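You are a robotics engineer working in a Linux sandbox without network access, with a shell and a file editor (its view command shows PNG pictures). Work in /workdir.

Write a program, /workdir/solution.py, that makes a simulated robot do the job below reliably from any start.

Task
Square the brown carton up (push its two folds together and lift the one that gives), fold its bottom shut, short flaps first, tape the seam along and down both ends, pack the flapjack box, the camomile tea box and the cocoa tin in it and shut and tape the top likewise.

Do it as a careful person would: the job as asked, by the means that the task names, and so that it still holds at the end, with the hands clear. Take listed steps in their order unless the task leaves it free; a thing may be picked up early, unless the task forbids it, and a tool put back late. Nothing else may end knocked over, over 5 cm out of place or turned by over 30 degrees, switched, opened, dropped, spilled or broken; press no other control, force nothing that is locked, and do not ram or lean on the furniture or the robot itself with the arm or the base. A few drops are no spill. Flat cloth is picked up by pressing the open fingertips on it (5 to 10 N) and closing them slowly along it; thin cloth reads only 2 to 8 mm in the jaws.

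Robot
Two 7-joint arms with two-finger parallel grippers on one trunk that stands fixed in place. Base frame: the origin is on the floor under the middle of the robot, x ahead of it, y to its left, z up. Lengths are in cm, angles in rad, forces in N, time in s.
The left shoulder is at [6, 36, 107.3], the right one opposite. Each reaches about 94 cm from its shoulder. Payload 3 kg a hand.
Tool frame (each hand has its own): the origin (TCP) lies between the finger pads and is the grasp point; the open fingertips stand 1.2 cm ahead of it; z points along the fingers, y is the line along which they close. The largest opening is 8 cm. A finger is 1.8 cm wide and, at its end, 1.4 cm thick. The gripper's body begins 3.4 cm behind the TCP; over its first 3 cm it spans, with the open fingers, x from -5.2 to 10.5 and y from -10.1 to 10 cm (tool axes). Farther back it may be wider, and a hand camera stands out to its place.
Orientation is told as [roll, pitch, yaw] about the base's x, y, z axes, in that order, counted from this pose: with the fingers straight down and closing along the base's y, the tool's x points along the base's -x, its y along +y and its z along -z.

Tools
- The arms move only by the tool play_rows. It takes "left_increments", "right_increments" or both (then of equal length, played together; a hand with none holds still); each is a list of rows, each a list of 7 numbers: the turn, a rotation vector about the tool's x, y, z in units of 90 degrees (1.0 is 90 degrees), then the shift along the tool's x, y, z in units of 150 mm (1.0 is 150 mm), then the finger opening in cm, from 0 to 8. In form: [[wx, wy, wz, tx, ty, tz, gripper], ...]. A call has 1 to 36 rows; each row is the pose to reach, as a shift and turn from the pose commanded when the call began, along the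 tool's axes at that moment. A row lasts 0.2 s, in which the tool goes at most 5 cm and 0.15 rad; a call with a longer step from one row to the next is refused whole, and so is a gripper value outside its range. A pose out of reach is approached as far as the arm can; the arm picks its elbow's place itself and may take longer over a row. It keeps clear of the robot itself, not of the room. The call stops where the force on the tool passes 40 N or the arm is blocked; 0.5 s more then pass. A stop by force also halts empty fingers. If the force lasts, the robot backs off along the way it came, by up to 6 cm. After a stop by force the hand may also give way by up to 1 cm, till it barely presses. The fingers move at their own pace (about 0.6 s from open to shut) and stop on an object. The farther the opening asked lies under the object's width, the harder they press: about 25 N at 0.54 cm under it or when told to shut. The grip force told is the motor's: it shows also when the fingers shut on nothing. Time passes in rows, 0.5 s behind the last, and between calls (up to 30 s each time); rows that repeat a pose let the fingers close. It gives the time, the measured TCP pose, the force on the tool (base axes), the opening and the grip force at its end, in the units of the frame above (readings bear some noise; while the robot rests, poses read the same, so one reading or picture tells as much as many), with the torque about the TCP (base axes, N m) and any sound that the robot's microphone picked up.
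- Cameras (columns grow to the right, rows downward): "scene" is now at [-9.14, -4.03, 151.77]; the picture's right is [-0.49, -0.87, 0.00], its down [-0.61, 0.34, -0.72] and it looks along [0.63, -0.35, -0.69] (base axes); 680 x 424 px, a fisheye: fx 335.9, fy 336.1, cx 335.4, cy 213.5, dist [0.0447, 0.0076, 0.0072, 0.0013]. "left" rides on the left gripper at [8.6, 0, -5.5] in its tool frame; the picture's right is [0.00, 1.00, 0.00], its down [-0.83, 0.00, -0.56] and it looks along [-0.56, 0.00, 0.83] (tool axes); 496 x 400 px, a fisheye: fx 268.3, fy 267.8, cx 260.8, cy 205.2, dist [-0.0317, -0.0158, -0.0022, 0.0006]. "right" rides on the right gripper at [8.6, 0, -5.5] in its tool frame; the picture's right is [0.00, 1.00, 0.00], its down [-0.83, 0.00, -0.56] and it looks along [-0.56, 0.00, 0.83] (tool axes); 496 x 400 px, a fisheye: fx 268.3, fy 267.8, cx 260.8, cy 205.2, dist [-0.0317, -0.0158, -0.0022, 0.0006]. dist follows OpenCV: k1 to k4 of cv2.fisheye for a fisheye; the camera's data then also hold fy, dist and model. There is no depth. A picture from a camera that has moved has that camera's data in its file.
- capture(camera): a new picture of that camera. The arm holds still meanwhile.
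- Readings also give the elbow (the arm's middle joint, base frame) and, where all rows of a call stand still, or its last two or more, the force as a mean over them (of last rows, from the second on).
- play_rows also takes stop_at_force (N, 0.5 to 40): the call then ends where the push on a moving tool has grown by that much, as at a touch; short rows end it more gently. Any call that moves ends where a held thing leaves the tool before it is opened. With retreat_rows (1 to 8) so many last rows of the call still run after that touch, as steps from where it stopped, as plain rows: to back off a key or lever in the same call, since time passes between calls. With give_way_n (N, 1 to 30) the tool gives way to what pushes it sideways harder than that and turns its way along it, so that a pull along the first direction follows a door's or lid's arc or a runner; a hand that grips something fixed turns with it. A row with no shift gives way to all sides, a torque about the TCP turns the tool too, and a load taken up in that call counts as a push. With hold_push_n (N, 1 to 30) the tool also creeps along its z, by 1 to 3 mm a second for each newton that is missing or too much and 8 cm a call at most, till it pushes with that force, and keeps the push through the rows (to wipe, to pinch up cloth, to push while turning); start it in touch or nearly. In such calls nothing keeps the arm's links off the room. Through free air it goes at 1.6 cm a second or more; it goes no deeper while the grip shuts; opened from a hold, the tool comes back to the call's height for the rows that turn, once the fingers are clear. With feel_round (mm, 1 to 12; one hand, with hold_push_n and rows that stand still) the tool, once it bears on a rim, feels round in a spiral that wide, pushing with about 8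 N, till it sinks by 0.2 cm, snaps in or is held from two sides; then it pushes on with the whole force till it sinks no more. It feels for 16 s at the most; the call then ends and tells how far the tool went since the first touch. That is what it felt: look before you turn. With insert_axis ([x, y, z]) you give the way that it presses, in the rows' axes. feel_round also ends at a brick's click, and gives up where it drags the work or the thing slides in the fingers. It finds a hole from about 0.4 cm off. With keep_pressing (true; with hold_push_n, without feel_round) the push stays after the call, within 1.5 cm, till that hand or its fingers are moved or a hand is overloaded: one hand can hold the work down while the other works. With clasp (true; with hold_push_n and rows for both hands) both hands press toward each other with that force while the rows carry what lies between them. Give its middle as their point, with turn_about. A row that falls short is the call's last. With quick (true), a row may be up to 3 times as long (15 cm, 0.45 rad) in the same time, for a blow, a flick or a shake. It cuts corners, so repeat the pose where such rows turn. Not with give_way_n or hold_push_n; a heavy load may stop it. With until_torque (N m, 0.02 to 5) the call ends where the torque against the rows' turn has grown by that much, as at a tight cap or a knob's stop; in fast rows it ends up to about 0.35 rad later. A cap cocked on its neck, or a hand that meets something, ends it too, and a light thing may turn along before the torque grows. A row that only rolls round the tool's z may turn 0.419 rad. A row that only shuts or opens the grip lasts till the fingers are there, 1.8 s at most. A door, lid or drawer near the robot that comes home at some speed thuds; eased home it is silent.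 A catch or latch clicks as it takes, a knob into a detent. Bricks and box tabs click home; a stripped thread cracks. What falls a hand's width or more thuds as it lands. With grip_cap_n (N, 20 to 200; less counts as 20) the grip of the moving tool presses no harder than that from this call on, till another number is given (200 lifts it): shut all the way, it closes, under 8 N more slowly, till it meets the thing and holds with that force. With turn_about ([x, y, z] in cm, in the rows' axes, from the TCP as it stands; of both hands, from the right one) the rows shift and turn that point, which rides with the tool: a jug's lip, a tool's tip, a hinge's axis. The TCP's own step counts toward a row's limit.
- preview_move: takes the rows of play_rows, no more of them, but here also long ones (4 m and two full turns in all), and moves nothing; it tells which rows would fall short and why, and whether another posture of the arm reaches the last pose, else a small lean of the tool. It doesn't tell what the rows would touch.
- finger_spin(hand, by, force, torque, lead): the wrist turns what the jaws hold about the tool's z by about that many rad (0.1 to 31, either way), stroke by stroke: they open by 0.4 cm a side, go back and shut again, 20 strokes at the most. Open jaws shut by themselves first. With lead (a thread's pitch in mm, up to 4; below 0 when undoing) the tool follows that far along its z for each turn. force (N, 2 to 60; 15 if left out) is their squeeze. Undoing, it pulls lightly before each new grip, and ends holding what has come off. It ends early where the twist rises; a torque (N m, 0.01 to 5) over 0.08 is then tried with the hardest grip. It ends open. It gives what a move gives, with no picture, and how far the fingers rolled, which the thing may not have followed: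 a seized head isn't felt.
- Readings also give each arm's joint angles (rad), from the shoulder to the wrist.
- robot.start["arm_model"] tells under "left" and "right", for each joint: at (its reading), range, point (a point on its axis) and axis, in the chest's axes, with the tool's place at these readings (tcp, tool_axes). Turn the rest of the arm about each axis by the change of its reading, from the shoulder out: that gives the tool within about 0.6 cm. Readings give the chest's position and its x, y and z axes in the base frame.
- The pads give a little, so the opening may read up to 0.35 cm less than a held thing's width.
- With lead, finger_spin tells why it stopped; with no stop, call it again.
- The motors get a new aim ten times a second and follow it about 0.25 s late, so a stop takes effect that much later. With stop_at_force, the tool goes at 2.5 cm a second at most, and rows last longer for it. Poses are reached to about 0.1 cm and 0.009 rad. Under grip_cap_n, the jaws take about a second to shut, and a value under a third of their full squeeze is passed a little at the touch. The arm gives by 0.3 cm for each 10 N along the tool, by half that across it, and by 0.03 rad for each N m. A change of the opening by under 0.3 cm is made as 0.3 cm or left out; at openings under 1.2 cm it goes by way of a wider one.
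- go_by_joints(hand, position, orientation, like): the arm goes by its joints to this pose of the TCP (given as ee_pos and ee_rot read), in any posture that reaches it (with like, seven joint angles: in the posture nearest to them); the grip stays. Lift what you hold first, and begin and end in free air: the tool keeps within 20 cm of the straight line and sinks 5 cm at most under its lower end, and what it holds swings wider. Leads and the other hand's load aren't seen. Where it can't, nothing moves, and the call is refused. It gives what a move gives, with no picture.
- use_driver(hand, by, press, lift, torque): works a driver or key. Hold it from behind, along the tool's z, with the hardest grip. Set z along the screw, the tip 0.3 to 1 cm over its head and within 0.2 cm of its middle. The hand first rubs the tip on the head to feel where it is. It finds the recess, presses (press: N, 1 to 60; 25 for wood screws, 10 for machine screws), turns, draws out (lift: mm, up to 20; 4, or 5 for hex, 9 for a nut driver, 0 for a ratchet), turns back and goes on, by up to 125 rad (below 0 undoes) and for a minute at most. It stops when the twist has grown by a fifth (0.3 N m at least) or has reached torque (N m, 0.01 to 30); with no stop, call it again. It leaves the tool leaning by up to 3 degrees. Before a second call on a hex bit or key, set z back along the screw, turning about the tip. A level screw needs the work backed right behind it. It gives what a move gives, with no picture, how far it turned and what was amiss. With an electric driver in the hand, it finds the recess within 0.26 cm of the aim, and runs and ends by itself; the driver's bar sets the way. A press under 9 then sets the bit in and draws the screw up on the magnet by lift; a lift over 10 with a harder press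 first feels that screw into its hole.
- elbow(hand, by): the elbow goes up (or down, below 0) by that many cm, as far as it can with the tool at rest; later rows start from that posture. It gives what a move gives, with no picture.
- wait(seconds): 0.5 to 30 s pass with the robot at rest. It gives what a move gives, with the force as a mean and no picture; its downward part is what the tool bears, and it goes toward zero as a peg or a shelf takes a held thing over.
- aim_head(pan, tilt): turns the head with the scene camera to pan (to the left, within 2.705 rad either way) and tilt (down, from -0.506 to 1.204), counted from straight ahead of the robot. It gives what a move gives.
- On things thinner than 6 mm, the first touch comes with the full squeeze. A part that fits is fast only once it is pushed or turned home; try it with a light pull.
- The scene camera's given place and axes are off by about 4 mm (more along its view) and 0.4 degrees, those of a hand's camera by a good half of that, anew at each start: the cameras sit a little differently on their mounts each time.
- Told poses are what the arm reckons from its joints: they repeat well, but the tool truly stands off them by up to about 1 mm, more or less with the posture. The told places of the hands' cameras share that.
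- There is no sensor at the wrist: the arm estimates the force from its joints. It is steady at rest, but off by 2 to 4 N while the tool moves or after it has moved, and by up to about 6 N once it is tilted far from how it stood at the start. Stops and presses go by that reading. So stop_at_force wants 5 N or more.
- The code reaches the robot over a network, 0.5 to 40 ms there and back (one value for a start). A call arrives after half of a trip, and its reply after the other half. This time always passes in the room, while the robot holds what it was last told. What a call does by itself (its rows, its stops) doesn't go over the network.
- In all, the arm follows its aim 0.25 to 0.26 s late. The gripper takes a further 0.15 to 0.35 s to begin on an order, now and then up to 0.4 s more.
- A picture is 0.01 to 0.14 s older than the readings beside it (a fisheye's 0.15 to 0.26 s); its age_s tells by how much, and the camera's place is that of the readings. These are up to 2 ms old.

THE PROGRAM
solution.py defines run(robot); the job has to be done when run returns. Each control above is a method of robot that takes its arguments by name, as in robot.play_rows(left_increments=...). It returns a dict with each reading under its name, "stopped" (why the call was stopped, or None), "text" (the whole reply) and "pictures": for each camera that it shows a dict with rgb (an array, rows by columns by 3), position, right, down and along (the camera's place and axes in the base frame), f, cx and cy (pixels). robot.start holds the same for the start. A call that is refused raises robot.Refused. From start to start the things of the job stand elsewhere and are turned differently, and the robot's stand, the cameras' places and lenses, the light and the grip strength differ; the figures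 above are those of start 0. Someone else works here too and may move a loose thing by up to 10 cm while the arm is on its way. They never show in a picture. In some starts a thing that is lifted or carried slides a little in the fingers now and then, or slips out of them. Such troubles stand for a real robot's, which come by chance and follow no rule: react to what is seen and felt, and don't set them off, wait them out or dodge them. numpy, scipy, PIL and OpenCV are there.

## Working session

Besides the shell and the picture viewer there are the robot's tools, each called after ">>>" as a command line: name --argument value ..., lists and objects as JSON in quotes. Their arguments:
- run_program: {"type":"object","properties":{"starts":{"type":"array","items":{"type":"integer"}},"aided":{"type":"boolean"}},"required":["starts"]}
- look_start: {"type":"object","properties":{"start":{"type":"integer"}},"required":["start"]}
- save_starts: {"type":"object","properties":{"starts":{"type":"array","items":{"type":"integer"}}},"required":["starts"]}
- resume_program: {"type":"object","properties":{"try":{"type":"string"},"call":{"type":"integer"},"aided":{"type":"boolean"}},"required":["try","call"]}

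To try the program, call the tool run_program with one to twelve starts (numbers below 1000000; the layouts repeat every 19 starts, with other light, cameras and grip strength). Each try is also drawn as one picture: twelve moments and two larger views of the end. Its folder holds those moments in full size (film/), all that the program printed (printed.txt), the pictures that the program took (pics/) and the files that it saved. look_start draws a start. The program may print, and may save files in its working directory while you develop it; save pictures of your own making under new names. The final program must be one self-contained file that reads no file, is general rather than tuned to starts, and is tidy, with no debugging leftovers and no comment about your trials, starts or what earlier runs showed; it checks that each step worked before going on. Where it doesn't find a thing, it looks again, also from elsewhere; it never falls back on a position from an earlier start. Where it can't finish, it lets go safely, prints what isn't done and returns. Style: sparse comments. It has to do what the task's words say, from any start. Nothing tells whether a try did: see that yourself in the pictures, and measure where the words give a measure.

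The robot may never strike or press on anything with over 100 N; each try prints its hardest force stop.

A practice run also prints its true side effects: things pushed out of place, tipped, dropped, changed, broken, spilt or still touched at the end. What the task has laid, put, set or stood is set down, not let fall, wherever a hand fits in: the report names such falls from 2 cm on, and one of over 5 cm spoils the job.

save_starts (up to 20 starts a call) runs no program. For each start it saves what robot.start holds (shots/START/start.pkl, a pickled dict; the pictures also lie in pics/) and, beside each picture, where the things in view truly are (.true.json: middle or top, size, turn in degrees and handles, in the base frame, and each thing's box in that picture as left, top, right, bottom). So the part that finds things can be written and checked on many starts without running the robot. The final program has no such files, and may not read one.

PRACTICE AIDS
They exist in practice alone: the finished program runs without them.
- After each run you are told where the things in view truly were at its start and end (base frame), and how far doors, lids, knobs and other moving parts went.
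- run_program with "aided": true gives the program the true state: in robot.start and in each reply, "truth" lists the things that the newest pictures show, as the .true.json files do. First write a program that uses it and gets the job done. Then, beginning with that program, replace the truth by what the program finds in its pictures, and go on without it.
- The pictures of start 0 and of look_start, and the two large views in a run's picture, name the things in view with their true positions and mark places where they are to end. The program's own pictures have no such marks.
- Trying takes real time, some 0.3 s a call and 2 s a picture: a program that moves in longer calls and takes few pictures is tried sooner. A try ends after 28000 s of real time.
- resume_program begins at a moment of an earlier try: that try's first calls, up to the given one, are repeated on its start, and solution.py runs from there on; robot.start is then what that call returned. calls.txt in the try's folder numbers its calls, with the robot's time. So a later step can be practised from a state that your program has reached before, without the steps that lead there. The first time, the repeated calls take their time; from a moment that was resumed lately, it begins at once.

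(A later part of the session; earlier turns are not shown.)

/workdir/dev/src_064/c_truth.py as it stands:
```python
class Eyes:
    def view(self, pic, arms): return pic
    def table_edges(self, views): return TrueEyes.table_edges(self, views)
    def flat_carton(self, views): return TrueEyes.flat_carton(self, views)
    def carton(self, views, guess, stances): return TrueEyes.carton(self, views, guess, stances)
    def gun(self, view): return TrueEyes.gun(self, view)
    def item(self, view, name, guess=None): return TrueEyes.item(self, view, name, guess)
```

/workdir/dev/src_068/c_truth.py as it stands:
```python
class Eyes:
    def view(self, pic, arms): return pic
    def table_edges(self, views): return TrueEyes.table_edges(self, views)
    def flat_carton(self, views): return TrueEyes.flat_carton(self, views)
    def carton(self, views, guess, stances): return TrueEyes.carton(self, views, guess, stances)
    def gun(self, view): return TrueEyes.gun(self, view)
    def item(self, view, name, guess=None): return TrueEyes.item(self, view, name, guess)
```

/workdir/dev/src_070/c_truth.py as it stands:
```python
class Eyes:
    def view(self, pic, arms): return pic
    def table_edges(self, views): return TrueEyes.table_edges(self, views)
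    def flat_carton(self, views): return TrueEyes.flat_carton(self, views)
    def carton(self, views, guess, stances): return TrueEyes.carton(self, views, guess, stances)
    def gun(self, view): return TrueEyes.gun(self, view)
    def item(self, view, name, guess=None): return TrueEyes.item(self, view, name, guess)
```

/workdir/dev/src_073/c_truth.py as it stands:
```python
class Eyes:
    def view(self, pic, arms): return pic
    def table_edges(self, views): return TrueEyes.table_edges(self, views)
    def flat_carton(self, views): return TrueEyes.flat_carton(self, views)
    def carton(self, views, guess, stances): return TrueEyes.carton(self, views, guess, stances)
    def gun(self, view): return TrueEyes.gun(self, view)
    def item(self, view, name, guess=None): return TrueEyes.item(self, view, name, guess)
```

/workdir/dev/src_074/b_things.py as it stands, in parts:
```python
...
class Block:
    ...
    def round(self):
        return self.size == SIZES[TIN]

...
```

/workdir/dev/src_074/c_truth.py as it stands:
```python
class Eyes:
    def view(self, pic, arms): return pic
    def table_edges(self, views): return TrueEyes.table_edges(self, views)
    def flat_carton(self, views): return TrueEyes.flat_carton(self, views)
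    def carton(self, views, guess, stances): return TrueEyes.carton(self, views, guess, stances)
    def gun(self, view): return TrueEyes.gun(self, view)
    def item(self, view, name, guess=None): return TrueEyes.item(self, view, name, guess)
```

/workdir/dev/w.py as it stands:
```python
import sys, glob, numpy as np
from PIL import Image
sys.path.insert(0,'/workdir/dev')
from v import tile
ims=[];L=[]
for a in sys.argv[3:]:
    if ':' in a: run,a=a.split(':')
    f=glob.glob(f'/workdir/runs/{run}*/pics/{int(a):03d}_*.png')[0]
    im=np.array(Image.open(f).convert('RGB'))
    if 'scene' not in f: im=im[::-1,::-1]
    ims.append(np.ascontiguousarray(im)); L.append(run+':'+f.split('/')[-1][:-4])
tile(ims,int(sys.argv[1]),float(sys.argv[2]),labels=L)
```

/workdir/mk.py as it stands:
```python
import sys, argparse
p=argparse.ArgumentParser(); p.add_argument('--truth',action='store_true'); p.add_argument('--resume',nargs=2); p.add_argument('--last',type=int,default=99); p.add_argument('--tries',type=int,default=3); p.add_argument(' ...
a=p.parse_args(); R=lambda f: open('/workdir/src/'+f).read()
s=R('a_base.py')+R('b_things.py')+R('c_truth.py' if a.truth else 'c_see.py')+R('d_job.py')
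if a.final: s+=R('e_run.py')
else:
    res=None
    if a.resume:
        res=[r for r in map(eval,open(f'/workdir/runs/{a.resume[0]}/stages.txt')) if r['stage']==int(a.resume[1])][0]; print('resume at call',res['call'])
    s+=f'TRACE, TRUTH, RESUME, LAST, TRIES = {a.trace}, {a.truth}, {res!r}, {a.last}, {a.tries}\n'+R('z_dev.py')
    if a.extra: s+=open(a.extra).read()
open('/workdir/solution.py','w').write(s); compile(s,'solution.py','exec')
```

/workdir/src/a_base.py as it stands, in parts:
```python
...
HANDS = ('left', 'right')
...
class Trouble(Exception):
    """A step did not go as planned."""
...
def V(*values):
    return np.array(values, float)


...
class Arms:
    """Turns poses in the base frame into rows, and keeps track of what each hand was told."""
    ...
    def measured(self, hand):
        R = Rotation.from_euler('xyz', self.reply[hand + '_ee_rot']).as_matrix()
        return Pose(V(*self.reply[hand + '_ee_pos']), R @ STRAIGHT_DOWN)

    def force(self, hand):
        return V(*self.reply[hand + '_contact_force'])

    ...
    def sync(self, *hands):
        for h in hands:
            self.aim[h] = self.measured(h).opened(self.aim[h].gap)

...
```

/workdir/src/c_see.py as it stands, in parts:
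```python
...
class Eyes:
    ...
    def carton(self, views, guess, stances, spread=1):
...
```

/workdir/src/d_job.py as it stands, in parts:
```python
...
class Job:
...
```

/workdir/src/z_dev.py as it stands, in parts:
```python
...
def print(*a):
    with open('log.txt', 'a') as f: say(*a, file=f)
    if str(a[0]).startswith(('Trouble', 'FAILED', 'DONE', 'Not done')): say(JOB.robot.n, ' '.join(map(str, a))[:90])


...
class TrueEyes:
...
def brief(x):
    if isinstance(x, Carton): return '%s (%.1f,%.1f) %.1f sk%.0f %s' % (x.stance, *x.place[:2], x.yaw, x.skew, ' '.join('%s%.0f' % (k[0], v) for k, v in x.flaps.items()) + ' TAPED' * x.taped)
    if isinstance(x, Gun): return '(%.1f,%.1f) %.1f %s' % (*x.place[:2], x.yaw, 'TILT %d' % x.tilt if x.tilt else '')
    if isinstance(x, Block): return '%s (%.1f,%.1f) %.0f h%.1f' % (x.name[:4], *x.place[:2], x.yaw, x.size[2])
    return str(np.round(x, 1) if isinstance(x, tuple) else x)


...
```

View /tmp/a.png

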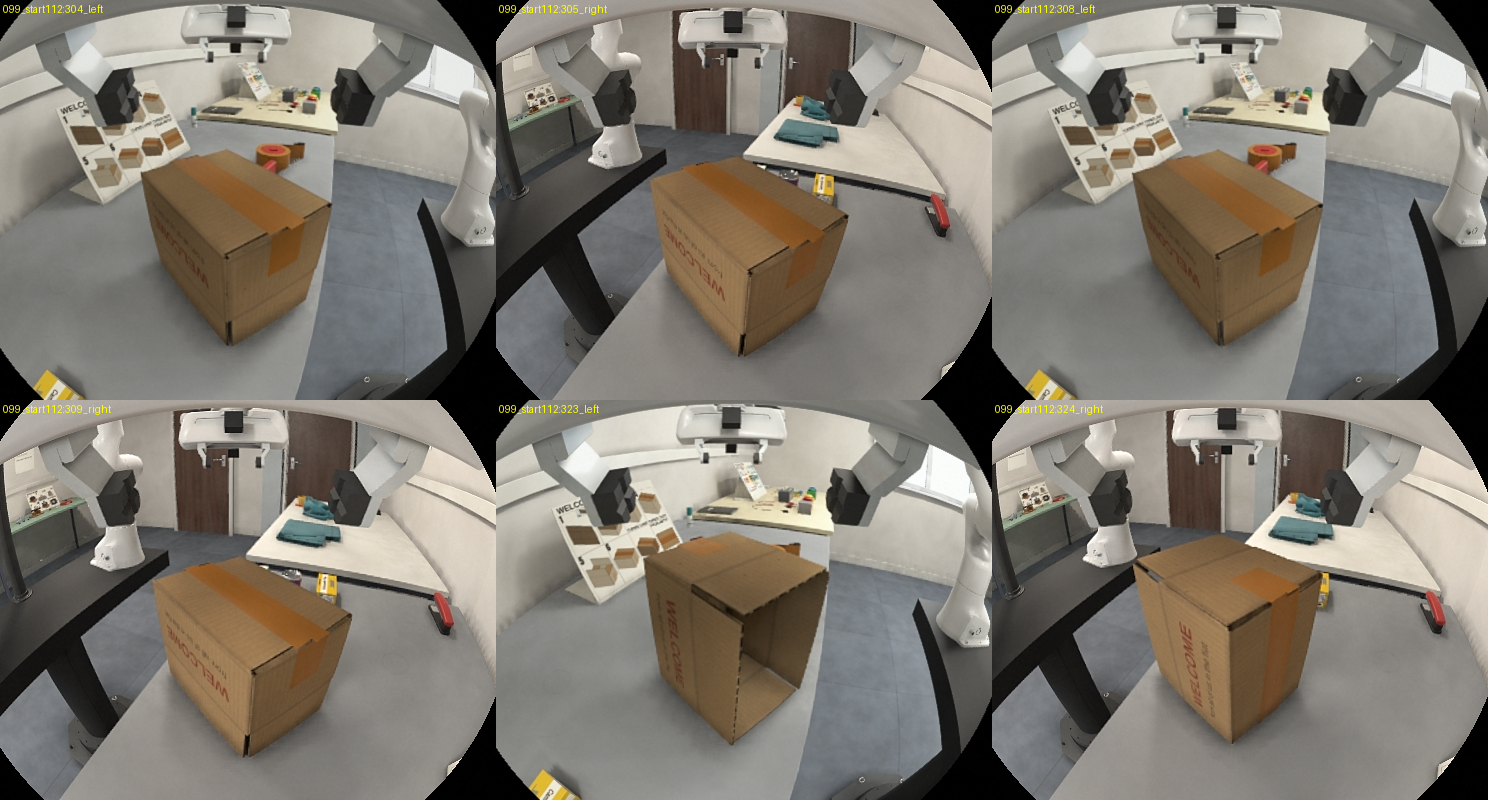

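```bash
cd /workdir; cat src/c_see.py
```

```text
FINE = ((0.35, 2, 3.0), (0.17, 1.1, 1.2), (0.12, 0.9, 0.3), (0.04, 0.25, 0.3))


def grid(*axes):
    return np.stack(np.meshgrid(*axes, indexing='ij'), -1).reshape(-1, len(axes))


def around(middle, reach, step):
    return middle + np.arange(-round(reach / step), round(reach / step) + 1) * step


def within(values, low, high, soft):
    """1 well inside a range and -1 well outside it."""
    return np.clip(np.minimum(values - low, high - values) / soft, -1, 1)


def best(fits):
    return max(fits, key=lambda fit: fit[0])


class View:
    """A fisheye picture, with its colours taken relative to the table's grey, and its edges."""

    def __init__(self, picture, arms, tint=None):
        self.picture, self.position = picture, V(*picture['position'])
        self.axes = np.column_stack([picture[k] for k in ('right', 'down', 'along')])
        rgb = cv2.GaussianBlur(picture['rgb'].astype(np.float32), (0, 0), 0.7)
        self.seen = self.uncovered(rgb, arms)
        logs = np.log(rgb + 8)
        self.tint, level = self.table_grey(logs, tint)
        logs -= self.tint + level
        self.light = logs[..., 1]
        self.red, self.blue = logs[..., 0] - self.light, logs[..., 2] - self.light
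        dx, dy = (cv2.Sobel(np.log(rgb + 25), -1, *order, scale=1 / 8) for order in ((1, 0), (0, 1)))
        tensor = np.dstack([(dx * dx - dy * dy).sum(2), 2 * (dx * dy).sum(2), (dx * dx + dy * dy).sum(2)])
        self.edges = {}
        for blur, faint in ((0.3, 0.004), (1.2, 0.0015), (3.0, 0.0008)):
            smooth = cv2.GaussianBlur(tensor, (0, 0), blur)
            bearing = smooth[..., :2] / (smooth[..., 2:] + faint)
            self.edges[blur] = np.dstack([bearing * self.seen[..., None], self.seen])
        self.colours = {name: layer * self.seen for name, layer in self.classify(tensor[..., 2]).items()}

    def table_grey(self, logs, tint):
        """The table's tint and brightness; a camera's first picture, mostly bare table, gives the tint."""
        table = grid(np.arange(54, 96), np.arange(-70, 31), [TABLE])
        colours = self.sample(logs, table)[0][self.sample(self.seen, table)[0] > 0.9]
        tints = colours - colours[:, 1:2]
        if tint is None:
            tint = tints[::20][(np.abs(tints[:, None] - tints[::20]).max(2) < 0.04).sum(0).argmax()]
        alike = np.abs(tints - tint).max(1) < 0.1
        if alike.sum() < 30:
            return tint, np.median(logs[self.seen > 0, 1])
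        return np.median(tints[alike], axis=0), np.median(colours[alike, 1])

    def classify(self, slope):
        red, blue, light = self.red, self.blue, self.light
        grey = within(np.hypot(red, blue), -1, 0.13, 0.05)
        busy = within(np.sqrt(cv2.GaussianBlur(slope, (0, 0), 1.5)), 0.05, 9, 0.02)
        bare = np.minimum.reduce([grey, -busy, within(light, -9, 0.3, 0.08)])
        board = np.minimum(within(red, 0.1, 0.65, 0.05), within(blue, -0.95, -0.16, 0.08))
        yellow = np.minimum(within(blue, -9, -0.3, 0.15), within(red / np.maximum(-blue, 0.1), 0.02, 0.36, 0.08))
        orange = np.minimum(within(red, 0.3, 0.6, 0.04), within(blue, -1.1, -0.42, 0.08))
        printed = np.clip(np.minimum(-bare, np.maximum(-board, yellow)), -1, 0.3)
        return {'board': board, 'clear': -board, 'bare': bare, 'lid': np.minimum(grey, np.maximum(busy, -0.3)),
                'orange': np.maximum(orange, np.minimum(within(red - blue, 0.2, 9, 0.05), 0)),
                'red': within(red, 0.58, 9, 0.1), 'steel': grey * 0.5,
                TIN: np.maximum(printed, within(np.minimum(red, blue), 0.04, 9, 0.04)),
                FLAPJACK: np.maximum(printed, within(red, -9, -0.13, 0.06)),
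                TEA: np.maximum(printed, np.minimum(yellow, within(red, 0, 0.33, 0.05)))}

    def pixels(self, points):
        x, y, z = np.moveaxis((points - self.position) @ self.axes, -1, 0).astype(np.float32)
        radius, camera = np.hypot(x, y) + 1e-6, self.picture
        angle = np.minimum(np.arctan2(radius, z), 1.5)
        scale = angle * np.polyval([*camera['dist'][::-1], 1], angle * angle) / radius
        return np.stack([camera['f'] * x * scale + camera['cx'],
                         camera['fy'] * y * scale + camera['cy']], -1).astype(np.float32)

    def sample(self, layer, points):
        pixels = self.pixels(points)
        if not pixels.size:
            return np.zeros(np.atleast_2d(pixels[..., 0]).shape + layer.shape[2:])
        return cv2.remap(layer, pixels.reshape(-1, *pixels.shape[-2:]), None, cv2.INTER_LINEAR)

    def uncovered(self, rgb, arms):
        """Marks the pixels that show neither the hands nor the lens's rim."""
        dark = (cv2.blur(rgb.max(2), (5, 5)) < 12).astype(np.uint8)
        _, parts = cv2.connectedComponents(dark)
        corners = parts[[0, 0, -1, -1], [0, -1, 0, -1]]
        seen = (~np.isin(parts, corners[corners > 0])).astype(np.float32)
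        for hand in HANDS:
            pose, half = arms.measured(hand), arms.width(hand) / 2
            boxes = [((-2, 2), (k, k + 4.1), (-9, -3.3)) for k in np.linspace(-10.2, 6.1, 5)]
            for side in (1, -1):
                boxes += [((-1, 1), (side * (half - 0.1), side * (half + 1.6)), (-0.8, 1.3)),
                          ((-1.1, 1.1), (side * (half + 0.3), side * (half + 2.7)), (-3.4, -0.8))]
            if np.linalg.norm(pose.p - self.position) > 12:
                boxes += [((-5, 5), (-5, 5), (-28, -5)), ((3, 10.5), (-1.5, 1.5), (-12, -4.5))]
            for box in boxes:
                points = pose.p + grid(*(np.linspace(*span, 3) for span in box)) @ pose.R.T
                if ((points - self.position) @ self.axes[:, 2]).min() > 0:
                    cv2.fillConvexPoly(seen, cv2.convexHull(self.pixels(points).astype(np.int32)), 0)
        return cv2.erode(seen, np.ones((5, 5)))


class Shape:
    """Sample points on a thing's faces and edges, in its own frame."""

    def __init__(self, spacing):
        self.spacing, self.faces, self.spots, self.edges = spacing, [], {}, []

    def steps(self, side, spacing):
        count = max(1, round(np.linalg.norm(side) / spacing))
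        return (np.arange(count) + 0.5) / count

    def edge(self, start, side):
        self.edges += [(start + side * k, unit(side)) for k in self.steps(side, self.spacing / 2)]

    def line(self, points):
        for p, q in zip(points, points[1:]):
            self.edge(p, q - p)

    def paint(self, colour, corner, u, v):
        shares = grid(self.steps(u, self.spacing), self.steps(v, self.spacing))
        self.spots.setdefault(colour, []).extend(corner + shares @ np.array([u, v]))

    def face(self, colour, corner, u, v, edges='bt'):
        """A parallelogram with some of its bottom, top, left and right edges."""
        self.faces.append((corner, np.linalg.inv(np.array([u, v, unit(np.cross(u, v))]))))
        if colour:
            self.paint(colour, corner, u, v)
        for name in edges:
            self.edge(*{'b': (corner, u), 't': (corner + v, u), 'l': (corner, v), 'r': (corner + u, v)}[name])

    def walls(self, colour, outline, side, edges='btl'):
        for p, q in zip(outline, np.roll(outline, -1, 0)):
            self.face(colour, p, q - p, side, edges)

    def box(self, colour, corner, u, v, w):
        self.walls(colour, [corner, corner + u, corner + u + v, corner + v], w)
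        self.face(colour, corner + w, u, v, '')

    def ring(self, middle, radius):
        return [middle + toward(a) * radius for a in range(0, 360, 20)]

    def drum(self, colour, lid, foot, radius, height):
        self.walls(colour, self.ring(foot, radius), Z * height, 'bt')
        for end in (foot, foot + Z * height):
            for angle in (0, 45, 90, 135):
                u, v = toward(angle) * radius * 0.92, toward(angle + 90) * radius * 0.38
                self.face(None, end - u - v, 2 * u, 2 * v, '')
            self.paint(lid, end - V(0.6, 0.6, 0) * radius, X * 1.2 * radius, Y * 1.2 * radius)

    def apron(self, colour, outline):
        """The table round a footprint."""
        for p, q in zip(outline, np.roll(outline, -1, 0)):
            out = np.cross(unit(q - p), Z)
            self.paint(colour, p + out * 0.5, q - p, out * self.spacing)

    def finish(self, R=np.eye(3), shift=0.0):
        corners, inverses = map(np.array, zip(*self.faces))
        self.corners, self.inverses = corners @ R.T + shift, R @ inverses
        self.edges = np.array(self.edges) @ R.T
        self.edges[:, 0] += shift
        self.spots = {colour: np.array(points) @ R.T + shift for colour, points in self.spots.items()}
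        return self

    def visible(self, points, eye):
        start = (points[None] - self.corners[:, None]) @ self.inverses
        rays = eye - points
        rays = (rays / np.linalg.norm(rays, axis=1, keepdims=True)) @ self.inverses
        travel = -start[..., 2] / np.where(np.abs(rays[..., 2]) < 1e-6, 1e-6, rays[..., 2])
        hits = start[..., :2] + rays[..., :2] * travel[..., None]
        return ~((travel > 0.05) & (np.abs(hits - 0.5) < 0.5).all(-1)).any(0)

    def evidence(self, views, places, yaw, blur, from_above=False):
        """For each place, how well each edge sample and each face sample agrees with the pictures."""
        R, middle = rot(Z, yaw), places.mean(0)
        edges, colours = [np.zeros((len(places), 1))], [np.zeros((len(places), 1))]
        for view in views:
            eye = Z * 999 if from_above else (view.position - middle) @ R
            points, tangents = np.moveaxis(self.edges[self.visible(self.edges[:, 0], eye)] @ R.T, 1, 0)
            run = view.pixels(middle + points + tangents * 0.3) - view.pixels(middle + points)
            double = 2 * np.arctan2(run[:, 0], -run[:, 1])
            found = view.sample(view.edges[blur], places[:, None] + points)
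            edges.append(found[..., 0] * np.cos(double) + found[..., 1] * np.sin(double) - 0.2 * found[..., 2])
            for colour, spots in self.spots.items():
                spots = spots[self.visible(spots, eye)]
                colours.append(view.sample(view.colours[colour], places[:, None] + spots @ R.T))
        return np.hstack(edges), np.hstack(colours)

    def scores(self, views, places, yaw, blur, from_above=False):
        edges, colours = self.evidence(views, places, yaw, blur, from_above)
        return edges.mean(1) + colours.mean(1)

    def polish(self, views, place, yaw, rounds, turning=True):
        """Searches ever closer round a pose; a round is (step, turn, blur)."""
        for step, turn, blur in rounds:
            places = grid(around(place[0], 5 * step, step), around(place[1], 5 * step, step), [place[2]])
            yaws = around(yaw, 5 * turn, turn) if turning else [yaw]
            scores = np.array([self.scores(views, places, y, blur) for y in yaws])
            i, j = np.unravel_index(scores.argmax(), scores.shape)
            place, yaw = places[j], yaws[i]
        return scores.max(), place, yaw

    def locate(self, views, places, yaws, tries, rounds=FINE):
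        """The best pose, as (score, place, yaw), that grows out of one of the likeliest places."""
        if not len(places):
            return -1, None, None
        scores = np.array([self.scores(views, places, y, 3.0, np.ptp(places, axis=0).max() > 25) for y in yaws])
        fits = []
        for _ in range(tries):
            i, j = np.unravel_index(scores.argmax(), scores.shape)
            fits.append(self.polish(views, places[j], yaws[i], rounds, len(yaws) > 1))
            scores[:, np.linalg.norm(places - places[j], axis=1) < 3] = -9
        return best(fits)


def rectangle(corner, u, v):
    return [corner, corner + u, corner + u + v, corner + v]


def item_shape(name, size, ground):
    shape, (length, width, height) = Shape(1.0), size
    if size == TOPPLED_TIN:
        shape.drum(TIN, 'steel', -Z * width / 2, height / 2, width)
        return shape.finish(rot(X, 90), Z * height / 2)
    if name == TIN:
        shape.drum(TIN, 'clear' if ground == 'board' else 'steel', V(0, 0, 0), width / 2, height)
        shape.line(shape.ring(Z * height, 2.0))
        shape.spots['lid'] = shape.ring(Z * height, 2.45)
        outline = shape.ring(V(0, 0, 0), width / 2 + 0.7)
    else:
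        outline = rectangle(V(-length / 2, -width / 2, 0), X * length, Y * width)
        shape.box(name, outline[0], X * length, Y * width, Z * height)
    shape.apron(ground, outline)
    return shape.finish()


def gun_shape(tilt, rise):
    shape, roll = Shape(1.0), V(7.6, 2.45, -2.4)
    shape.box('red', V(-11.1, -1.1, -1.5), X * 12.3, Y * 2.2, Z * 3.0)
    shape.face('red', V(-11.1, -1.1, -1.5), X * 12.3, Y * 2.2, '')
    shape.drum('orange', 'red', roll, 5.3, 4.8)
    for end in (roll, roll + Z * 4.8):
        shape.spots['orange'] += shape.ring(end, 4.5)
        shape.line(shape.ring(end, 3.7))
    if tilt:
        plate = V((0.35, 3.7, -2.7), (10.9, 3.7, -2.7), (19.1, -3.5, -2.7), (11, -3, -2.7), (0.35, -1.8, -2.7))
        shape.face('steel', plate[0], plate[1] - plate[0], -Y * 6.2, '')
        shape.face('steel', plate[1], (plate[2] - plate[1]) * 0.6, -Y * 2.8, '')
        shape.line([*plate, plate[0]])
    R = rot(Y, -rise) @ rot(X, tilt)
    middle = V(7.6, 2.45 * cs(tilt)[0], {0: 2.9, 180: 2.8, 90: 5.9, -90: 5.3}[tilt])
    return shape.finish(R, middle - R @ V(7.6, 2.45, 0))


def carton_shape(carton):
    shape, (co, si) = Shape(2.0), cs(carton.skew)
    length = X * 2 * (HALF_LENGTH + BOARD)
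    if carton.stance == LYING:
        corner, depth = V(-HALF_LENGTH - BOARD, -WALL / 2 - FLAP, 0), Y * (WALL + 2 * FLAP)
        side = V(15 * co, 0, 15 * si + 2 * BOARD)
        if carton.skew < 5:
            shape.face('board', corner + V(BOARD, 0, 0.8), X * 37, depth, 'btlr')
            shape.apron('clear', rectangle(corner, X * 37.7, depth))
        else:
            shape.walls('board', rectangle(corner, length, side), depth)
            shape.apron('clear', rectangle(corner, length, depth))
        return shape.finish()
    side = V(15 * co * (1 if carton.stance == BOTTOM_UP else -1), 15 * si + 2 * BOARD, 0)
    outline, height = rectangle(-(length + side) / 2, length, side), Z * (carton.rim - TABLE)
    shape.walls('board', outline, height)
    shape.apron('clear', outline)
    for name, p, q in zip(('right', 'far', 'left', 'near'), outline, np.roll(outline, -1, 0)):
        if name in carton.flaps:
            (co, si), way = cs(carton.flaps[name]), unit(q - p)
            inward = np.cross(Z, way)
            hinge = p + height + way * BOARD + inward * BOARD * (1 - co) + Z * BOARD * (si - (name not in HANDS))
            shape.face('board', hinge, q - p - way * 2 * BOARD, (Z * co + inward * si) * FLAP, 'tlr')
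    if carton.taped:
        shape.face(None, height + V(-HALF_LENGTH, -TAPE / 2, BOARD + 0.1), X * 2 * HALF_LENGTH, Y * TAPE)
    return shape.finish()


class Eyes:
    """Finds the things in pictures by fitting their known shapes to edges and colours."""

    def likely_places(self, view, colours, height):
        places = grid(np.arange(42, 104), np.arange(-80, 56), [TABLE])
        rays = places - view.position
        places = places[np.hypot(rays[:, 0], rays[:, 1]) < -1.6 * rays[:, 2]]
        spread = cv2.dilate(np.maximum.reduce([view.colours[c] for c in colours]), np.ones((7, 7)))
        return places[view.sample(spread, places + Z * height)[0] > 0.6]

    def table_edges(self, views):
        """The x of the table's front edge and the y of its left one."""
        view = views[0]
        xs, ys = np.arange(42, 59, 0.2), np.arange(28, 60, 0.2)
        light = np.median(view.sample(view.light, grid(xs, np.arange(-10, 28), [TABLE]).reshape(len(xs), -1, 3)), 1)
        front = xs[2 + np.argmax(light[4:] - light[:-4])]
        light = np.median(view.sample(view.light, grid(np.arange(57, 85), ys, [TABLE]).reshape(-1, len(ys), 3)), 0)
        return front, ys[3 + np.argmax(light[:-4] - light[4:] > 0.15)]

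    def fit_item(self, view, name, size, places, ground):
        upright_tin = size == SIZES[TIN]
        yaws, tries = ([0], 6) if upright_tin else (range(0, 180, 12), 3)
        score, place, yaw = item_shape(name, size, ground).locate([view], places, yaws, tries)
        if score < 0.45:
            return -1, None
        lid = place + grid(around(0, size[0] / 2, 0.3), around(0, size[1] / 2, 0.3), [size[2]]) @ rot(Z, yaw).T
        coloured = upright_tin or (view.sample(view.colours[name], lid) > 0.4).mean() > 0.06
        if not coloured or view.sample(view.seen, lid).mean() < 0.6:
            return -1, None
        return score, Block(place, yaw, size, name)

    def best_item(self, view, name, places, ground):
        sizes = [SIZES[name]] + [TOPPLED_TIN] * (name == TIN)
        return best(self.fit_item(view, name, size, places, ground) for size in sizes)[1]

    def item(self, view, name):
        colours = (TIN, 'lid') if name == TIN else (name,)
        return self.best_item(view, name, self.likely_places(view, colours, 5), 'bare')

    def packed(self, view, name, carton):
        """The item's pose if it is in the carton; one that lies askew is given the carton's middle."""
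        for floor in (5.3, 0.5) if name == FLAPJACK else (0.5,):
            places = carton.place + grid(around(0, 9, 1), around(0, 5, 1), [floor]) @ rot(Z, carton.yaw).T
            item = self.best_item(view, name, places, 'board')
            if item:
                return item
        inside = carton.place + grid(around(0, 10.5, 0.25), around(0, 7, 0.25), [7]) @ rot(Z, carton.yaw).T
        layer = np.maximum(view.colours[name], view.colours['steel'] * 2 * (name == TIN))
        coloured = inside[view.sample(layer, inside)[0] > 0.7]
        if len(coloured) > {TIN: 130, TEA: 200, FLAPJACK: 50}[name]:
            return Block(at_height(np.median(coloured, 0), TABLE + 0.5), carton.yaw + 90, SIZES[name], name)
        return None

    def gun(self, view):
        fits = []
        for tilt, rise in GUN_STANCES:
            places = self.likely_places(view, ['red'], 18 if rise < 0 else 4.4)
            fits.append((*gun_shape(tilt, rise).locate([view], places, range(-180, 180, 10), 2), tilt, rise))
            if fits[-1][0] > 1.1:
                break
        score, place, yaw, tilt, rise = best(fits)
        distinct = score > 0.5 and sum(fit[0] > score - 0.3 for fit in fits) == 1
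        return Gun(place, wrap(yaw), tilt, rise) if distinct or score > 0.7 else None

    def gun_sits_well(self, view, hand):
        """Whether the handle reaches as far past the hand's camera as it does in a sound hold."""
        handle = grid(np.arange(4, 9.1, 0.5), [-0.5, 0, 0.5], [-1.5]) @ (hand.R @ rot(Y, -GUN_PITCH)).T
        return (view.sample(view.red, hand.p + handle)[0].reshape(-1, 3).max(1) > 0.25).all()

    def flat_carton(self, views):
        places = grid(np.arange(50, 92, 1.5), np.arange(-45, 15, 1.5), [TABLE])
        score, place, yaw = carton_shape(Carton(LYING, None, 0, 2)).locate(views, places, range(-160, -19, 6), 2)
        return Carton(LYING, place, yaw, 2) if score > 1.1 else None

    def carton(self, views, guess, stances, spread=1):
        places = grid(around(guess.place[0], 12 * spread, 1.5), around(guess.place[1], 12 * spread, 1.5), [TABLE])
        fits = []
        for stance in stances:
            starts = []
            for skew in (2, 25, 45, 65, 87) if stance == LYING else (87,):
                shape = carton_shape(Carton(stance, None, 0, skew))
                score, place, yaw = shape.locate(views, places, around(guess.yaw, 42 * spread, 7), 1, FINE[:1])
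                starts.append((score, Carton(stance, place, yaw, skew)))
            fits.append(self.refine(views, best(starts)[1]))
        score, box = best(fits)
        return box if score > 0.85 else None

    def refine(self, views, box):
        """Fits the flaps, the skew and the pose in turn."""
        for step, rounds in ((3, FINE[:2]), (1.5, FINE[1:])):
            if box.stance != LYING:
                for side in ('right', 'left', 'far', 'near'):
                    box = self.likeliest(views, [replace(box, flaps={**box.flaps, side: a}, taped=False)
                                                 for a in np.arange(-72, 94, step)])
                box = self.likeliest(views, [box, replace(box, flaps=dict.fromkeys(box.flaps, 90), taped=True)])
            box = self.likeliest(views, [replace(box, skew=a) for a in around(box.skew, 4 * step, step / 2) if a > 0])
            score, box.place, box.yaw = carton_shape(box).polish(views, box.place, box.yaw, rounds)
        return score, box

    def untaped(self, views, carton):
        """How many cm of the seam and of its two ends show no tape."""
        s, t, top = carton.along, carton.across, at_height(carton.place, carton.rim + BOARD)
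        spots = [(top + s * k, Z) for k in range(-10, 11)]
        spots += [(top + s * end * 11.35 - Z * k, s * end) for end in (1, -1) for k in (1.5, 2.5, 3.5)]

        def covered(view, spot, normal):
            row = spot + V(-5, -1, 1, 5)[:, None] * t
            tint = view.sample(view.red - view.blue, row)[0]
            in_sight = unit(view.position - spot) @ normal > 0.12 and view.sample(view.seen, row).min() > 0.5
            return in_sight and tint[1:3].min() - tint[::3].mean() > 0.08

        return sum(not any(covered(view, *spot) for view in views) for spot in spots)

    def likeliest(self, views, boxes):
        def support(box):
            edges, colours = carton_shape(box).evidence(views, box.place[None], box.yaw, 1.2)
            return edges.sum() + np.minimum(colours, 0).sum()

        return max(boxes, key=support)
```

View /workdir/runs/099_start114/film.png

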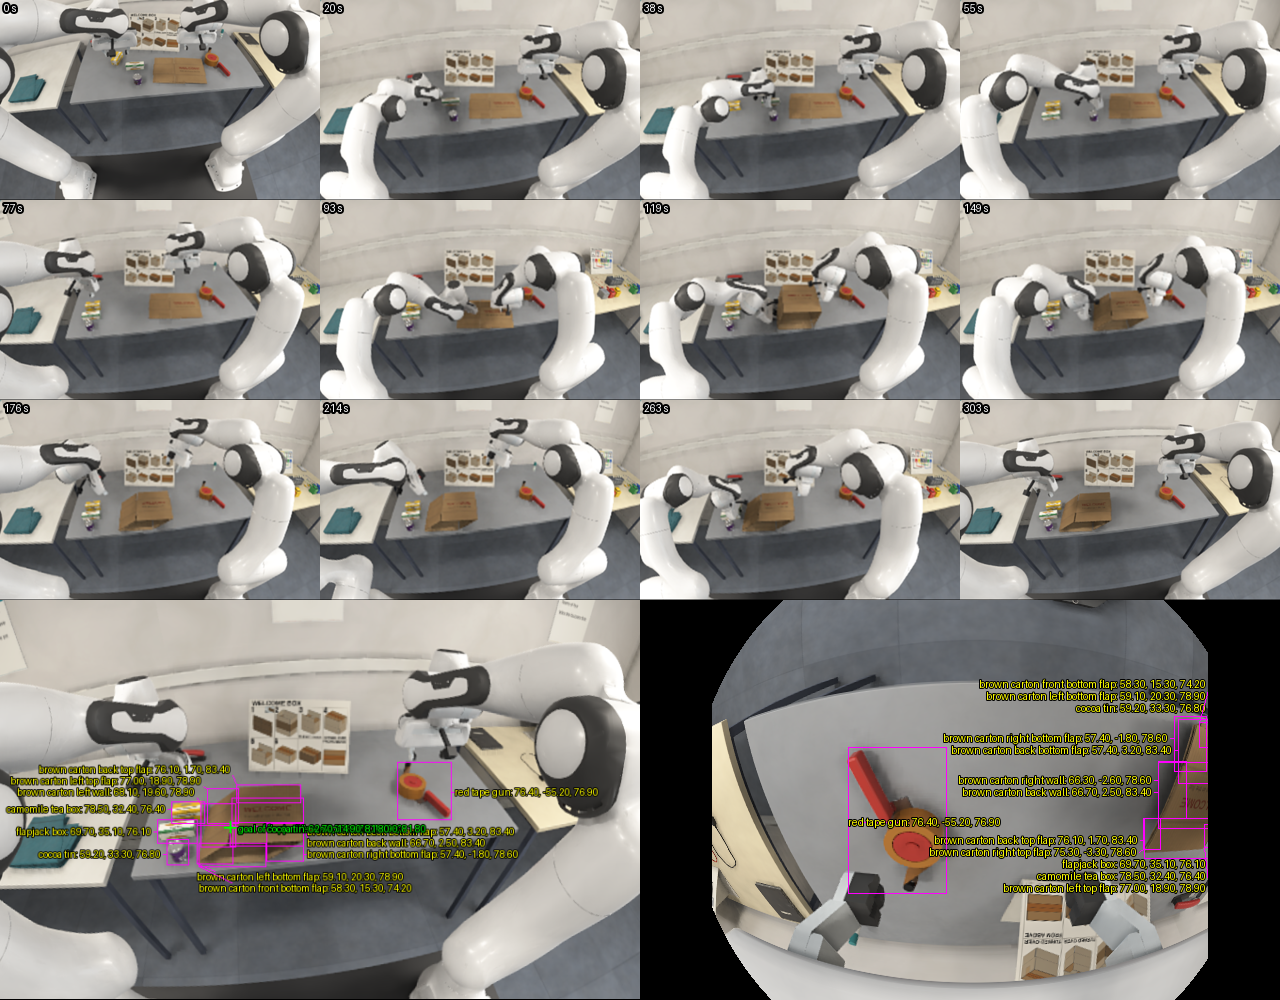

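```bash
cd /workdir; cat runs/099_start114/printed.txt; sed -n 60,200p runs/099_start114/calls.txt | awk '{printf "%s %s %s | ", $1,$2,$4}'; echo; ls runs/099_start114/pics | grep png | tr '\n' ' '
```

```text
Trouble: stopped in row 2 (left hand): the force on the tool passed its limit at 40 N (the readings are from after the stop); the commanded pose is now the measured one
Trouble: the carton did not open
Trouble: the carton did not open
Trouble: stopped in row 2 (left hand): the force on the tool passed its limit at 46 N (the readings are from after the stop); the commanded pose is now the measured one
Trouble: stopped in row 29 (left hand): the force on the tool passed its limit at 40 N (the readings are from after the stop); the commanded pose is now the measured one
Trouble: stopped in row 3 (left hand): the force on the tool passed its limit at 44 N (the readings are from after the stop); the commanded pose is now the measured one
Not done: square the carton up; shut and tape the bottom; turn the carton over; open its top; pack the three things; raise the top flaps; shut and tape the top; put the tape gun back
60 111.9 play_rows | 61 113.0 play_rows | 62 113.9 play_rows | 63 115.0 play_rows | 64 116.6 play_rows | 65 117.9 play_rows | 66 119.2 play_rows | 67 120.4 play_rows | 68 121.5 play_rows | 69 122.6 play_rows | 70 123.9 play_rows | 71 125.4 play_rows | 72 126.7 play_rows | 73 129.7 go_by_joints | 74 136.4 play_rows | 75 137.4 wait | 76 137.4 capture | 77 137.4 capture | 78 149.2 play_rows | 79 150.7 play_rows | 80 152.8 play_rows | 81 153.9 play_rows | 82 155.2 play_rows | 83 156.7 play_rows | 84 157.8 play_rows | 85 158.7 play_rows | 86 159.6 play_rows | 87 164.1 play_rows | 88 165.6 play_rows | 89 166.7 play_rows | 90 168.1 play_rows | 91 168.8 play_rows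 | 92 175.5 play_rows | 93 176.5 wait | 94 176.5 capture | 95 176.6 capture | 96 188.0 play_rows | 97 189.5 play_rows | 98 191.8 play_rows | 99 192.9 play_rows | 100 194.4 play_rows | 101 195.7 play_rows | 102 196.8 play_rows | 103 197.7 play_rows | 104 198.6 play_rows | 105 203.1 play_rows | 106 204.6 play_rows | 107 205.7 play_rows | 108 207.0 play_rows | 109 207.8 play_rows | 110 214.5 play_rows | 111 218.4 go_by_joints | 112 219.4 wait | 113 219.4 capture | 114 219.5 capture | 115 231.4 play_rows | 116 232.9 play_rows | 117 235.0 play_rows | 118 236.1 play_rows | 119 238.2 play_rows | 120 239.1 play_rows | 121 241.3 play_rows | 122 242.7 play_rows | 123 244.0 play_rows | 124 250.7 play_rows | 125 251.7 wait | 126 251.7 capture | 127 251.8 capture | 128 263.0 play_rows | 129 264.1 play_rows | 130 265.6 play_rows | 131 266.9 play_rows | 132 273.4 play_rows | 133 274.4 wait | 134 274.5 capture | 135 274.5 capture | 136 285.8 play_rows | 137 287.1 play_rows | 138 289.2 play_rows | 139 290.4 play_rows | 140 292.6 play_rows | 141 293.5 play_rows | 142 294.6 play_rows | 143 296.1 play_rows | 144 297.5 play_rows | 145 303.4 play_rows | 
000_left.png 000_right.png 000_scene.png 004_left.png 005_right.png 010_left.png 025_left.png 040_left.png 054_right.png 063_right.png 072_right.png 097_left.png 098_right.png 119_left.png 120_right.png 141_left.png 142_right.png 156_left.png 157_right.png 165_left.png 166_right.png 
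```

```bash
cd /workdir; sed -n 44,80p runs/099_start114/calls.txt | awk '{printf "%s %s %s | ", $1,$2,$4}'; echo; python dev/w.py 3 1.0 099_start114:72 97 98 119 120 141; cat dev/x_sq.py; cat dev/fin.py
```

```text
44 82.5 play_rows | 45 84.8 play_rows | 46 85.5 play_rows | 47 87.8 play_rows | 48 88.8 wait | 49 88.9 capture | 50 93.3 play_rows | 51 94.6 play_rows | 52 96.9 play_rows | 53 97.6 play_rows | 54 100.8 play_rows | 55 101.8 wait | 56 101.8 capture | 57 107.2 play_rows | 58 108.7 play_rows | 59 110.8 play_rows | 60 111.9 play_rows | 61 113.0 play_rows | 62 113.9 play_rows | 63 115.0 play_rows | 64 116.6 play_rows | 65 117.9 play_rows | 66 119.2 play_rows | 67 120.4 play_rows | 68 121.5 play_rows | 69 122.6 play_rows | 70 123.9 play_rows | 71 125.4 play_rows | 72 126.7 play_rows | 73 129.7 go_by_joints | 74 136.4 play_rows | 75 137.4 wait | 76 137.4 capture | 77 137.4 capture | 78 149.2 play_rows | 79 150.7 play_rows | 80 152.8 play_rows | 

_both = Arms.both
def both(A, left, right, **k):
    f = sys._getframe(1)
    try: return _both(A, left, right, **k)
    finally:
        if f.f_code.co_name == 'push_folds':
            with np.printoptions(precision=2):
                print('    sq', f.f_locals.get('angle', 0), *[(h[0], A.force(h).round(0), (A.measured(h).p - w[-1].p)[1:]) for h, w in (('left', left), ('right', right))])
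Arms.both = both
import sys,glob,json,numpy as np
from PIL import Image
sys.path.insert(0,'/workdir/dev')
import kin as _kin
exec(''.join(open('/workdir/src/'+f).read() for f in ('a_base.py','b_things.py','c_see.py','d_job.py')))
np.set_printoptions(precision=2,suppress=True)
class NoArms:
    def __init__(s,pic,cam):
        ax=np.column_stack([pic[k] for k in ('right','down','along')])
        T=np.column_stack([(0,1,0),(-.83,0,-.56),(-.56,0,.83)]); R=Rotation.from_matrix(ax@np.linalg.inv(T)).as_matrix()
        s.pose=Pose(V(*pic['position'])-R@V(8.6,0,-5.5),R); s.cam=cam
    def measured(s,h): return s.pose
    def width(s,h): return 8.0
def vw(run,n):
    f=glob.glob(f'/workdir/runs/{run}*/pics/{n:03d}_*.png')[0]
    p=json.load(open(f[:-4]+'.json')); p['rgb']=np.array(Image.open(f).convert('RGB'))
    v=View(p,NoArms(p,f)); v.pic=p; return v
EY=Eyes()
```

View /tmp/a.png

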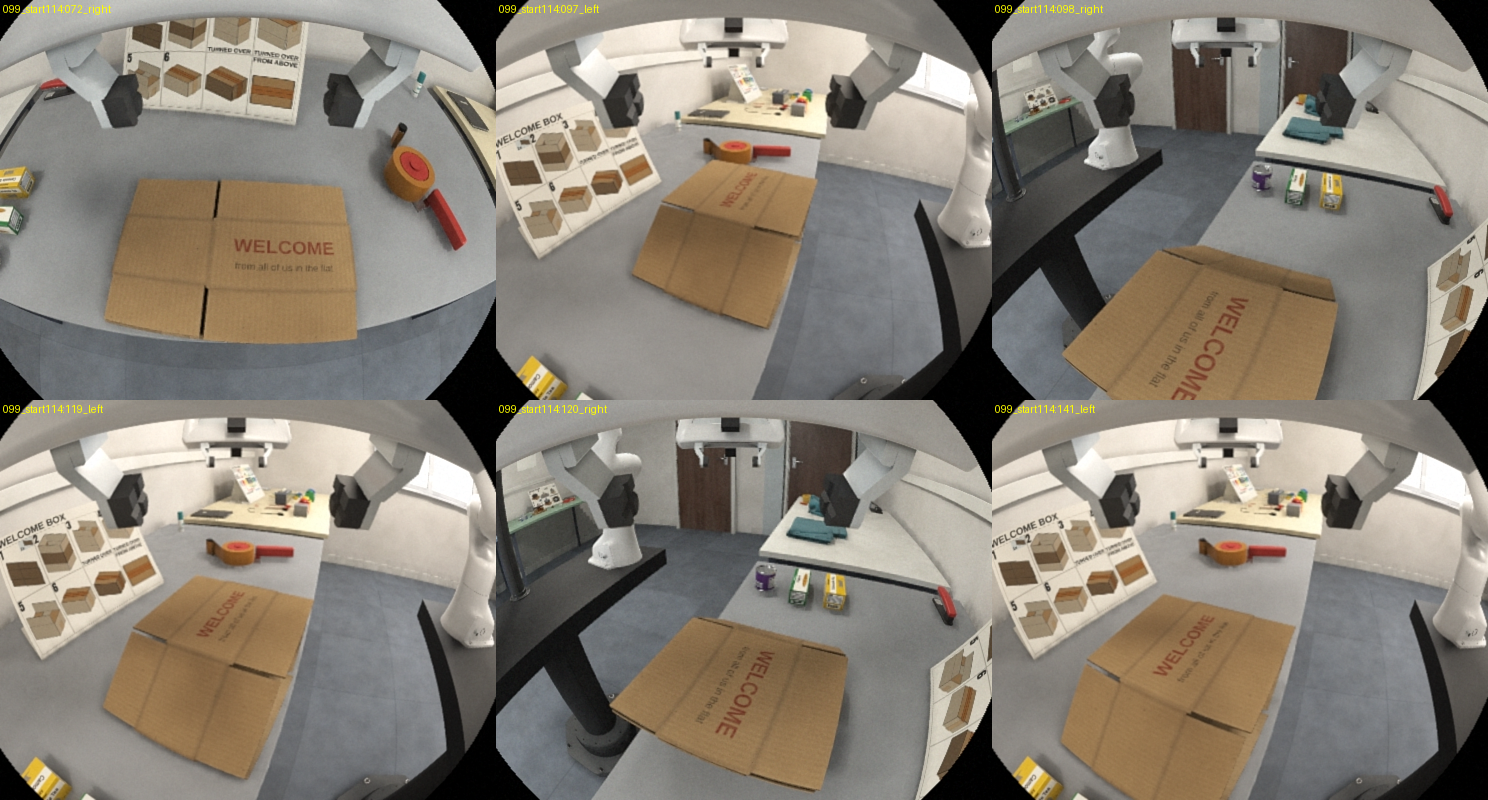

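View /workdir/runs/099_start114/film/06_119s.png

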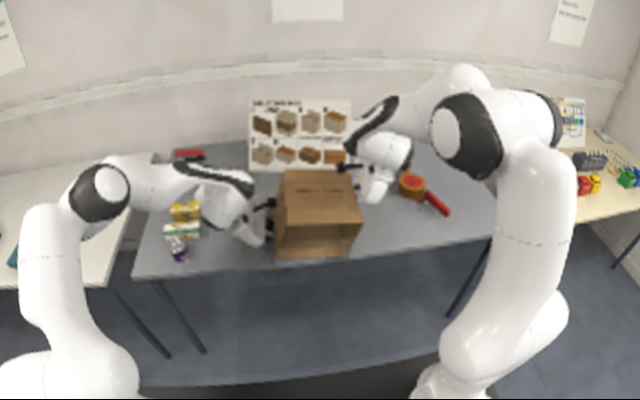

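```bash
cd /workdir; cat > dev/x_sq2.py <<'EOF'

_both = Arms.both
INJ = [0]
def both(A, left, right, **k):
    f = sys._getframe(1)
    try: out = _both(A, left, right, **k)
    finally:
        if f.f_code.co_name == 'push_folds':
            with np.printoptions(precision=2):
                extra = ''
                if INJ[0] or f.f_locals.get('angle', 0) >= 75:
                    JOB.robot.n += 1; extra = brief(TrueEyes.carton(None, [JOB.robot.r.capture(camera='scene')], None, None))
                print('    sq %.0f' % f.f_locals.get('angle', 0), *[' '.join(map(str, (h[0], A.force(h).round(0), (A.measured(h).p - w[-1].p)[1:]))) for h, w in (('left', left), ('right', right))], V(*A.reply['left_torque']), extra)
    if f.f_code.co_name == 'push_folds' and f.f_locals.get('angle', 0) > 90 and not INJ[0]:
        INJ[0] = 1; A.sync(*HANDS)
        raise Trouble('injected')
    return out
Arms.both = both
_rec = Job.recover
def rec0(job, *a):
    if job.robot.stage.startswith('square'): INJ[0] = 1
    return _rec(job, *a)
Job.recover = rec0
EOF
python mk.py --last 2 --extra dev/x_sq2.py
```

```text
(no output)
```

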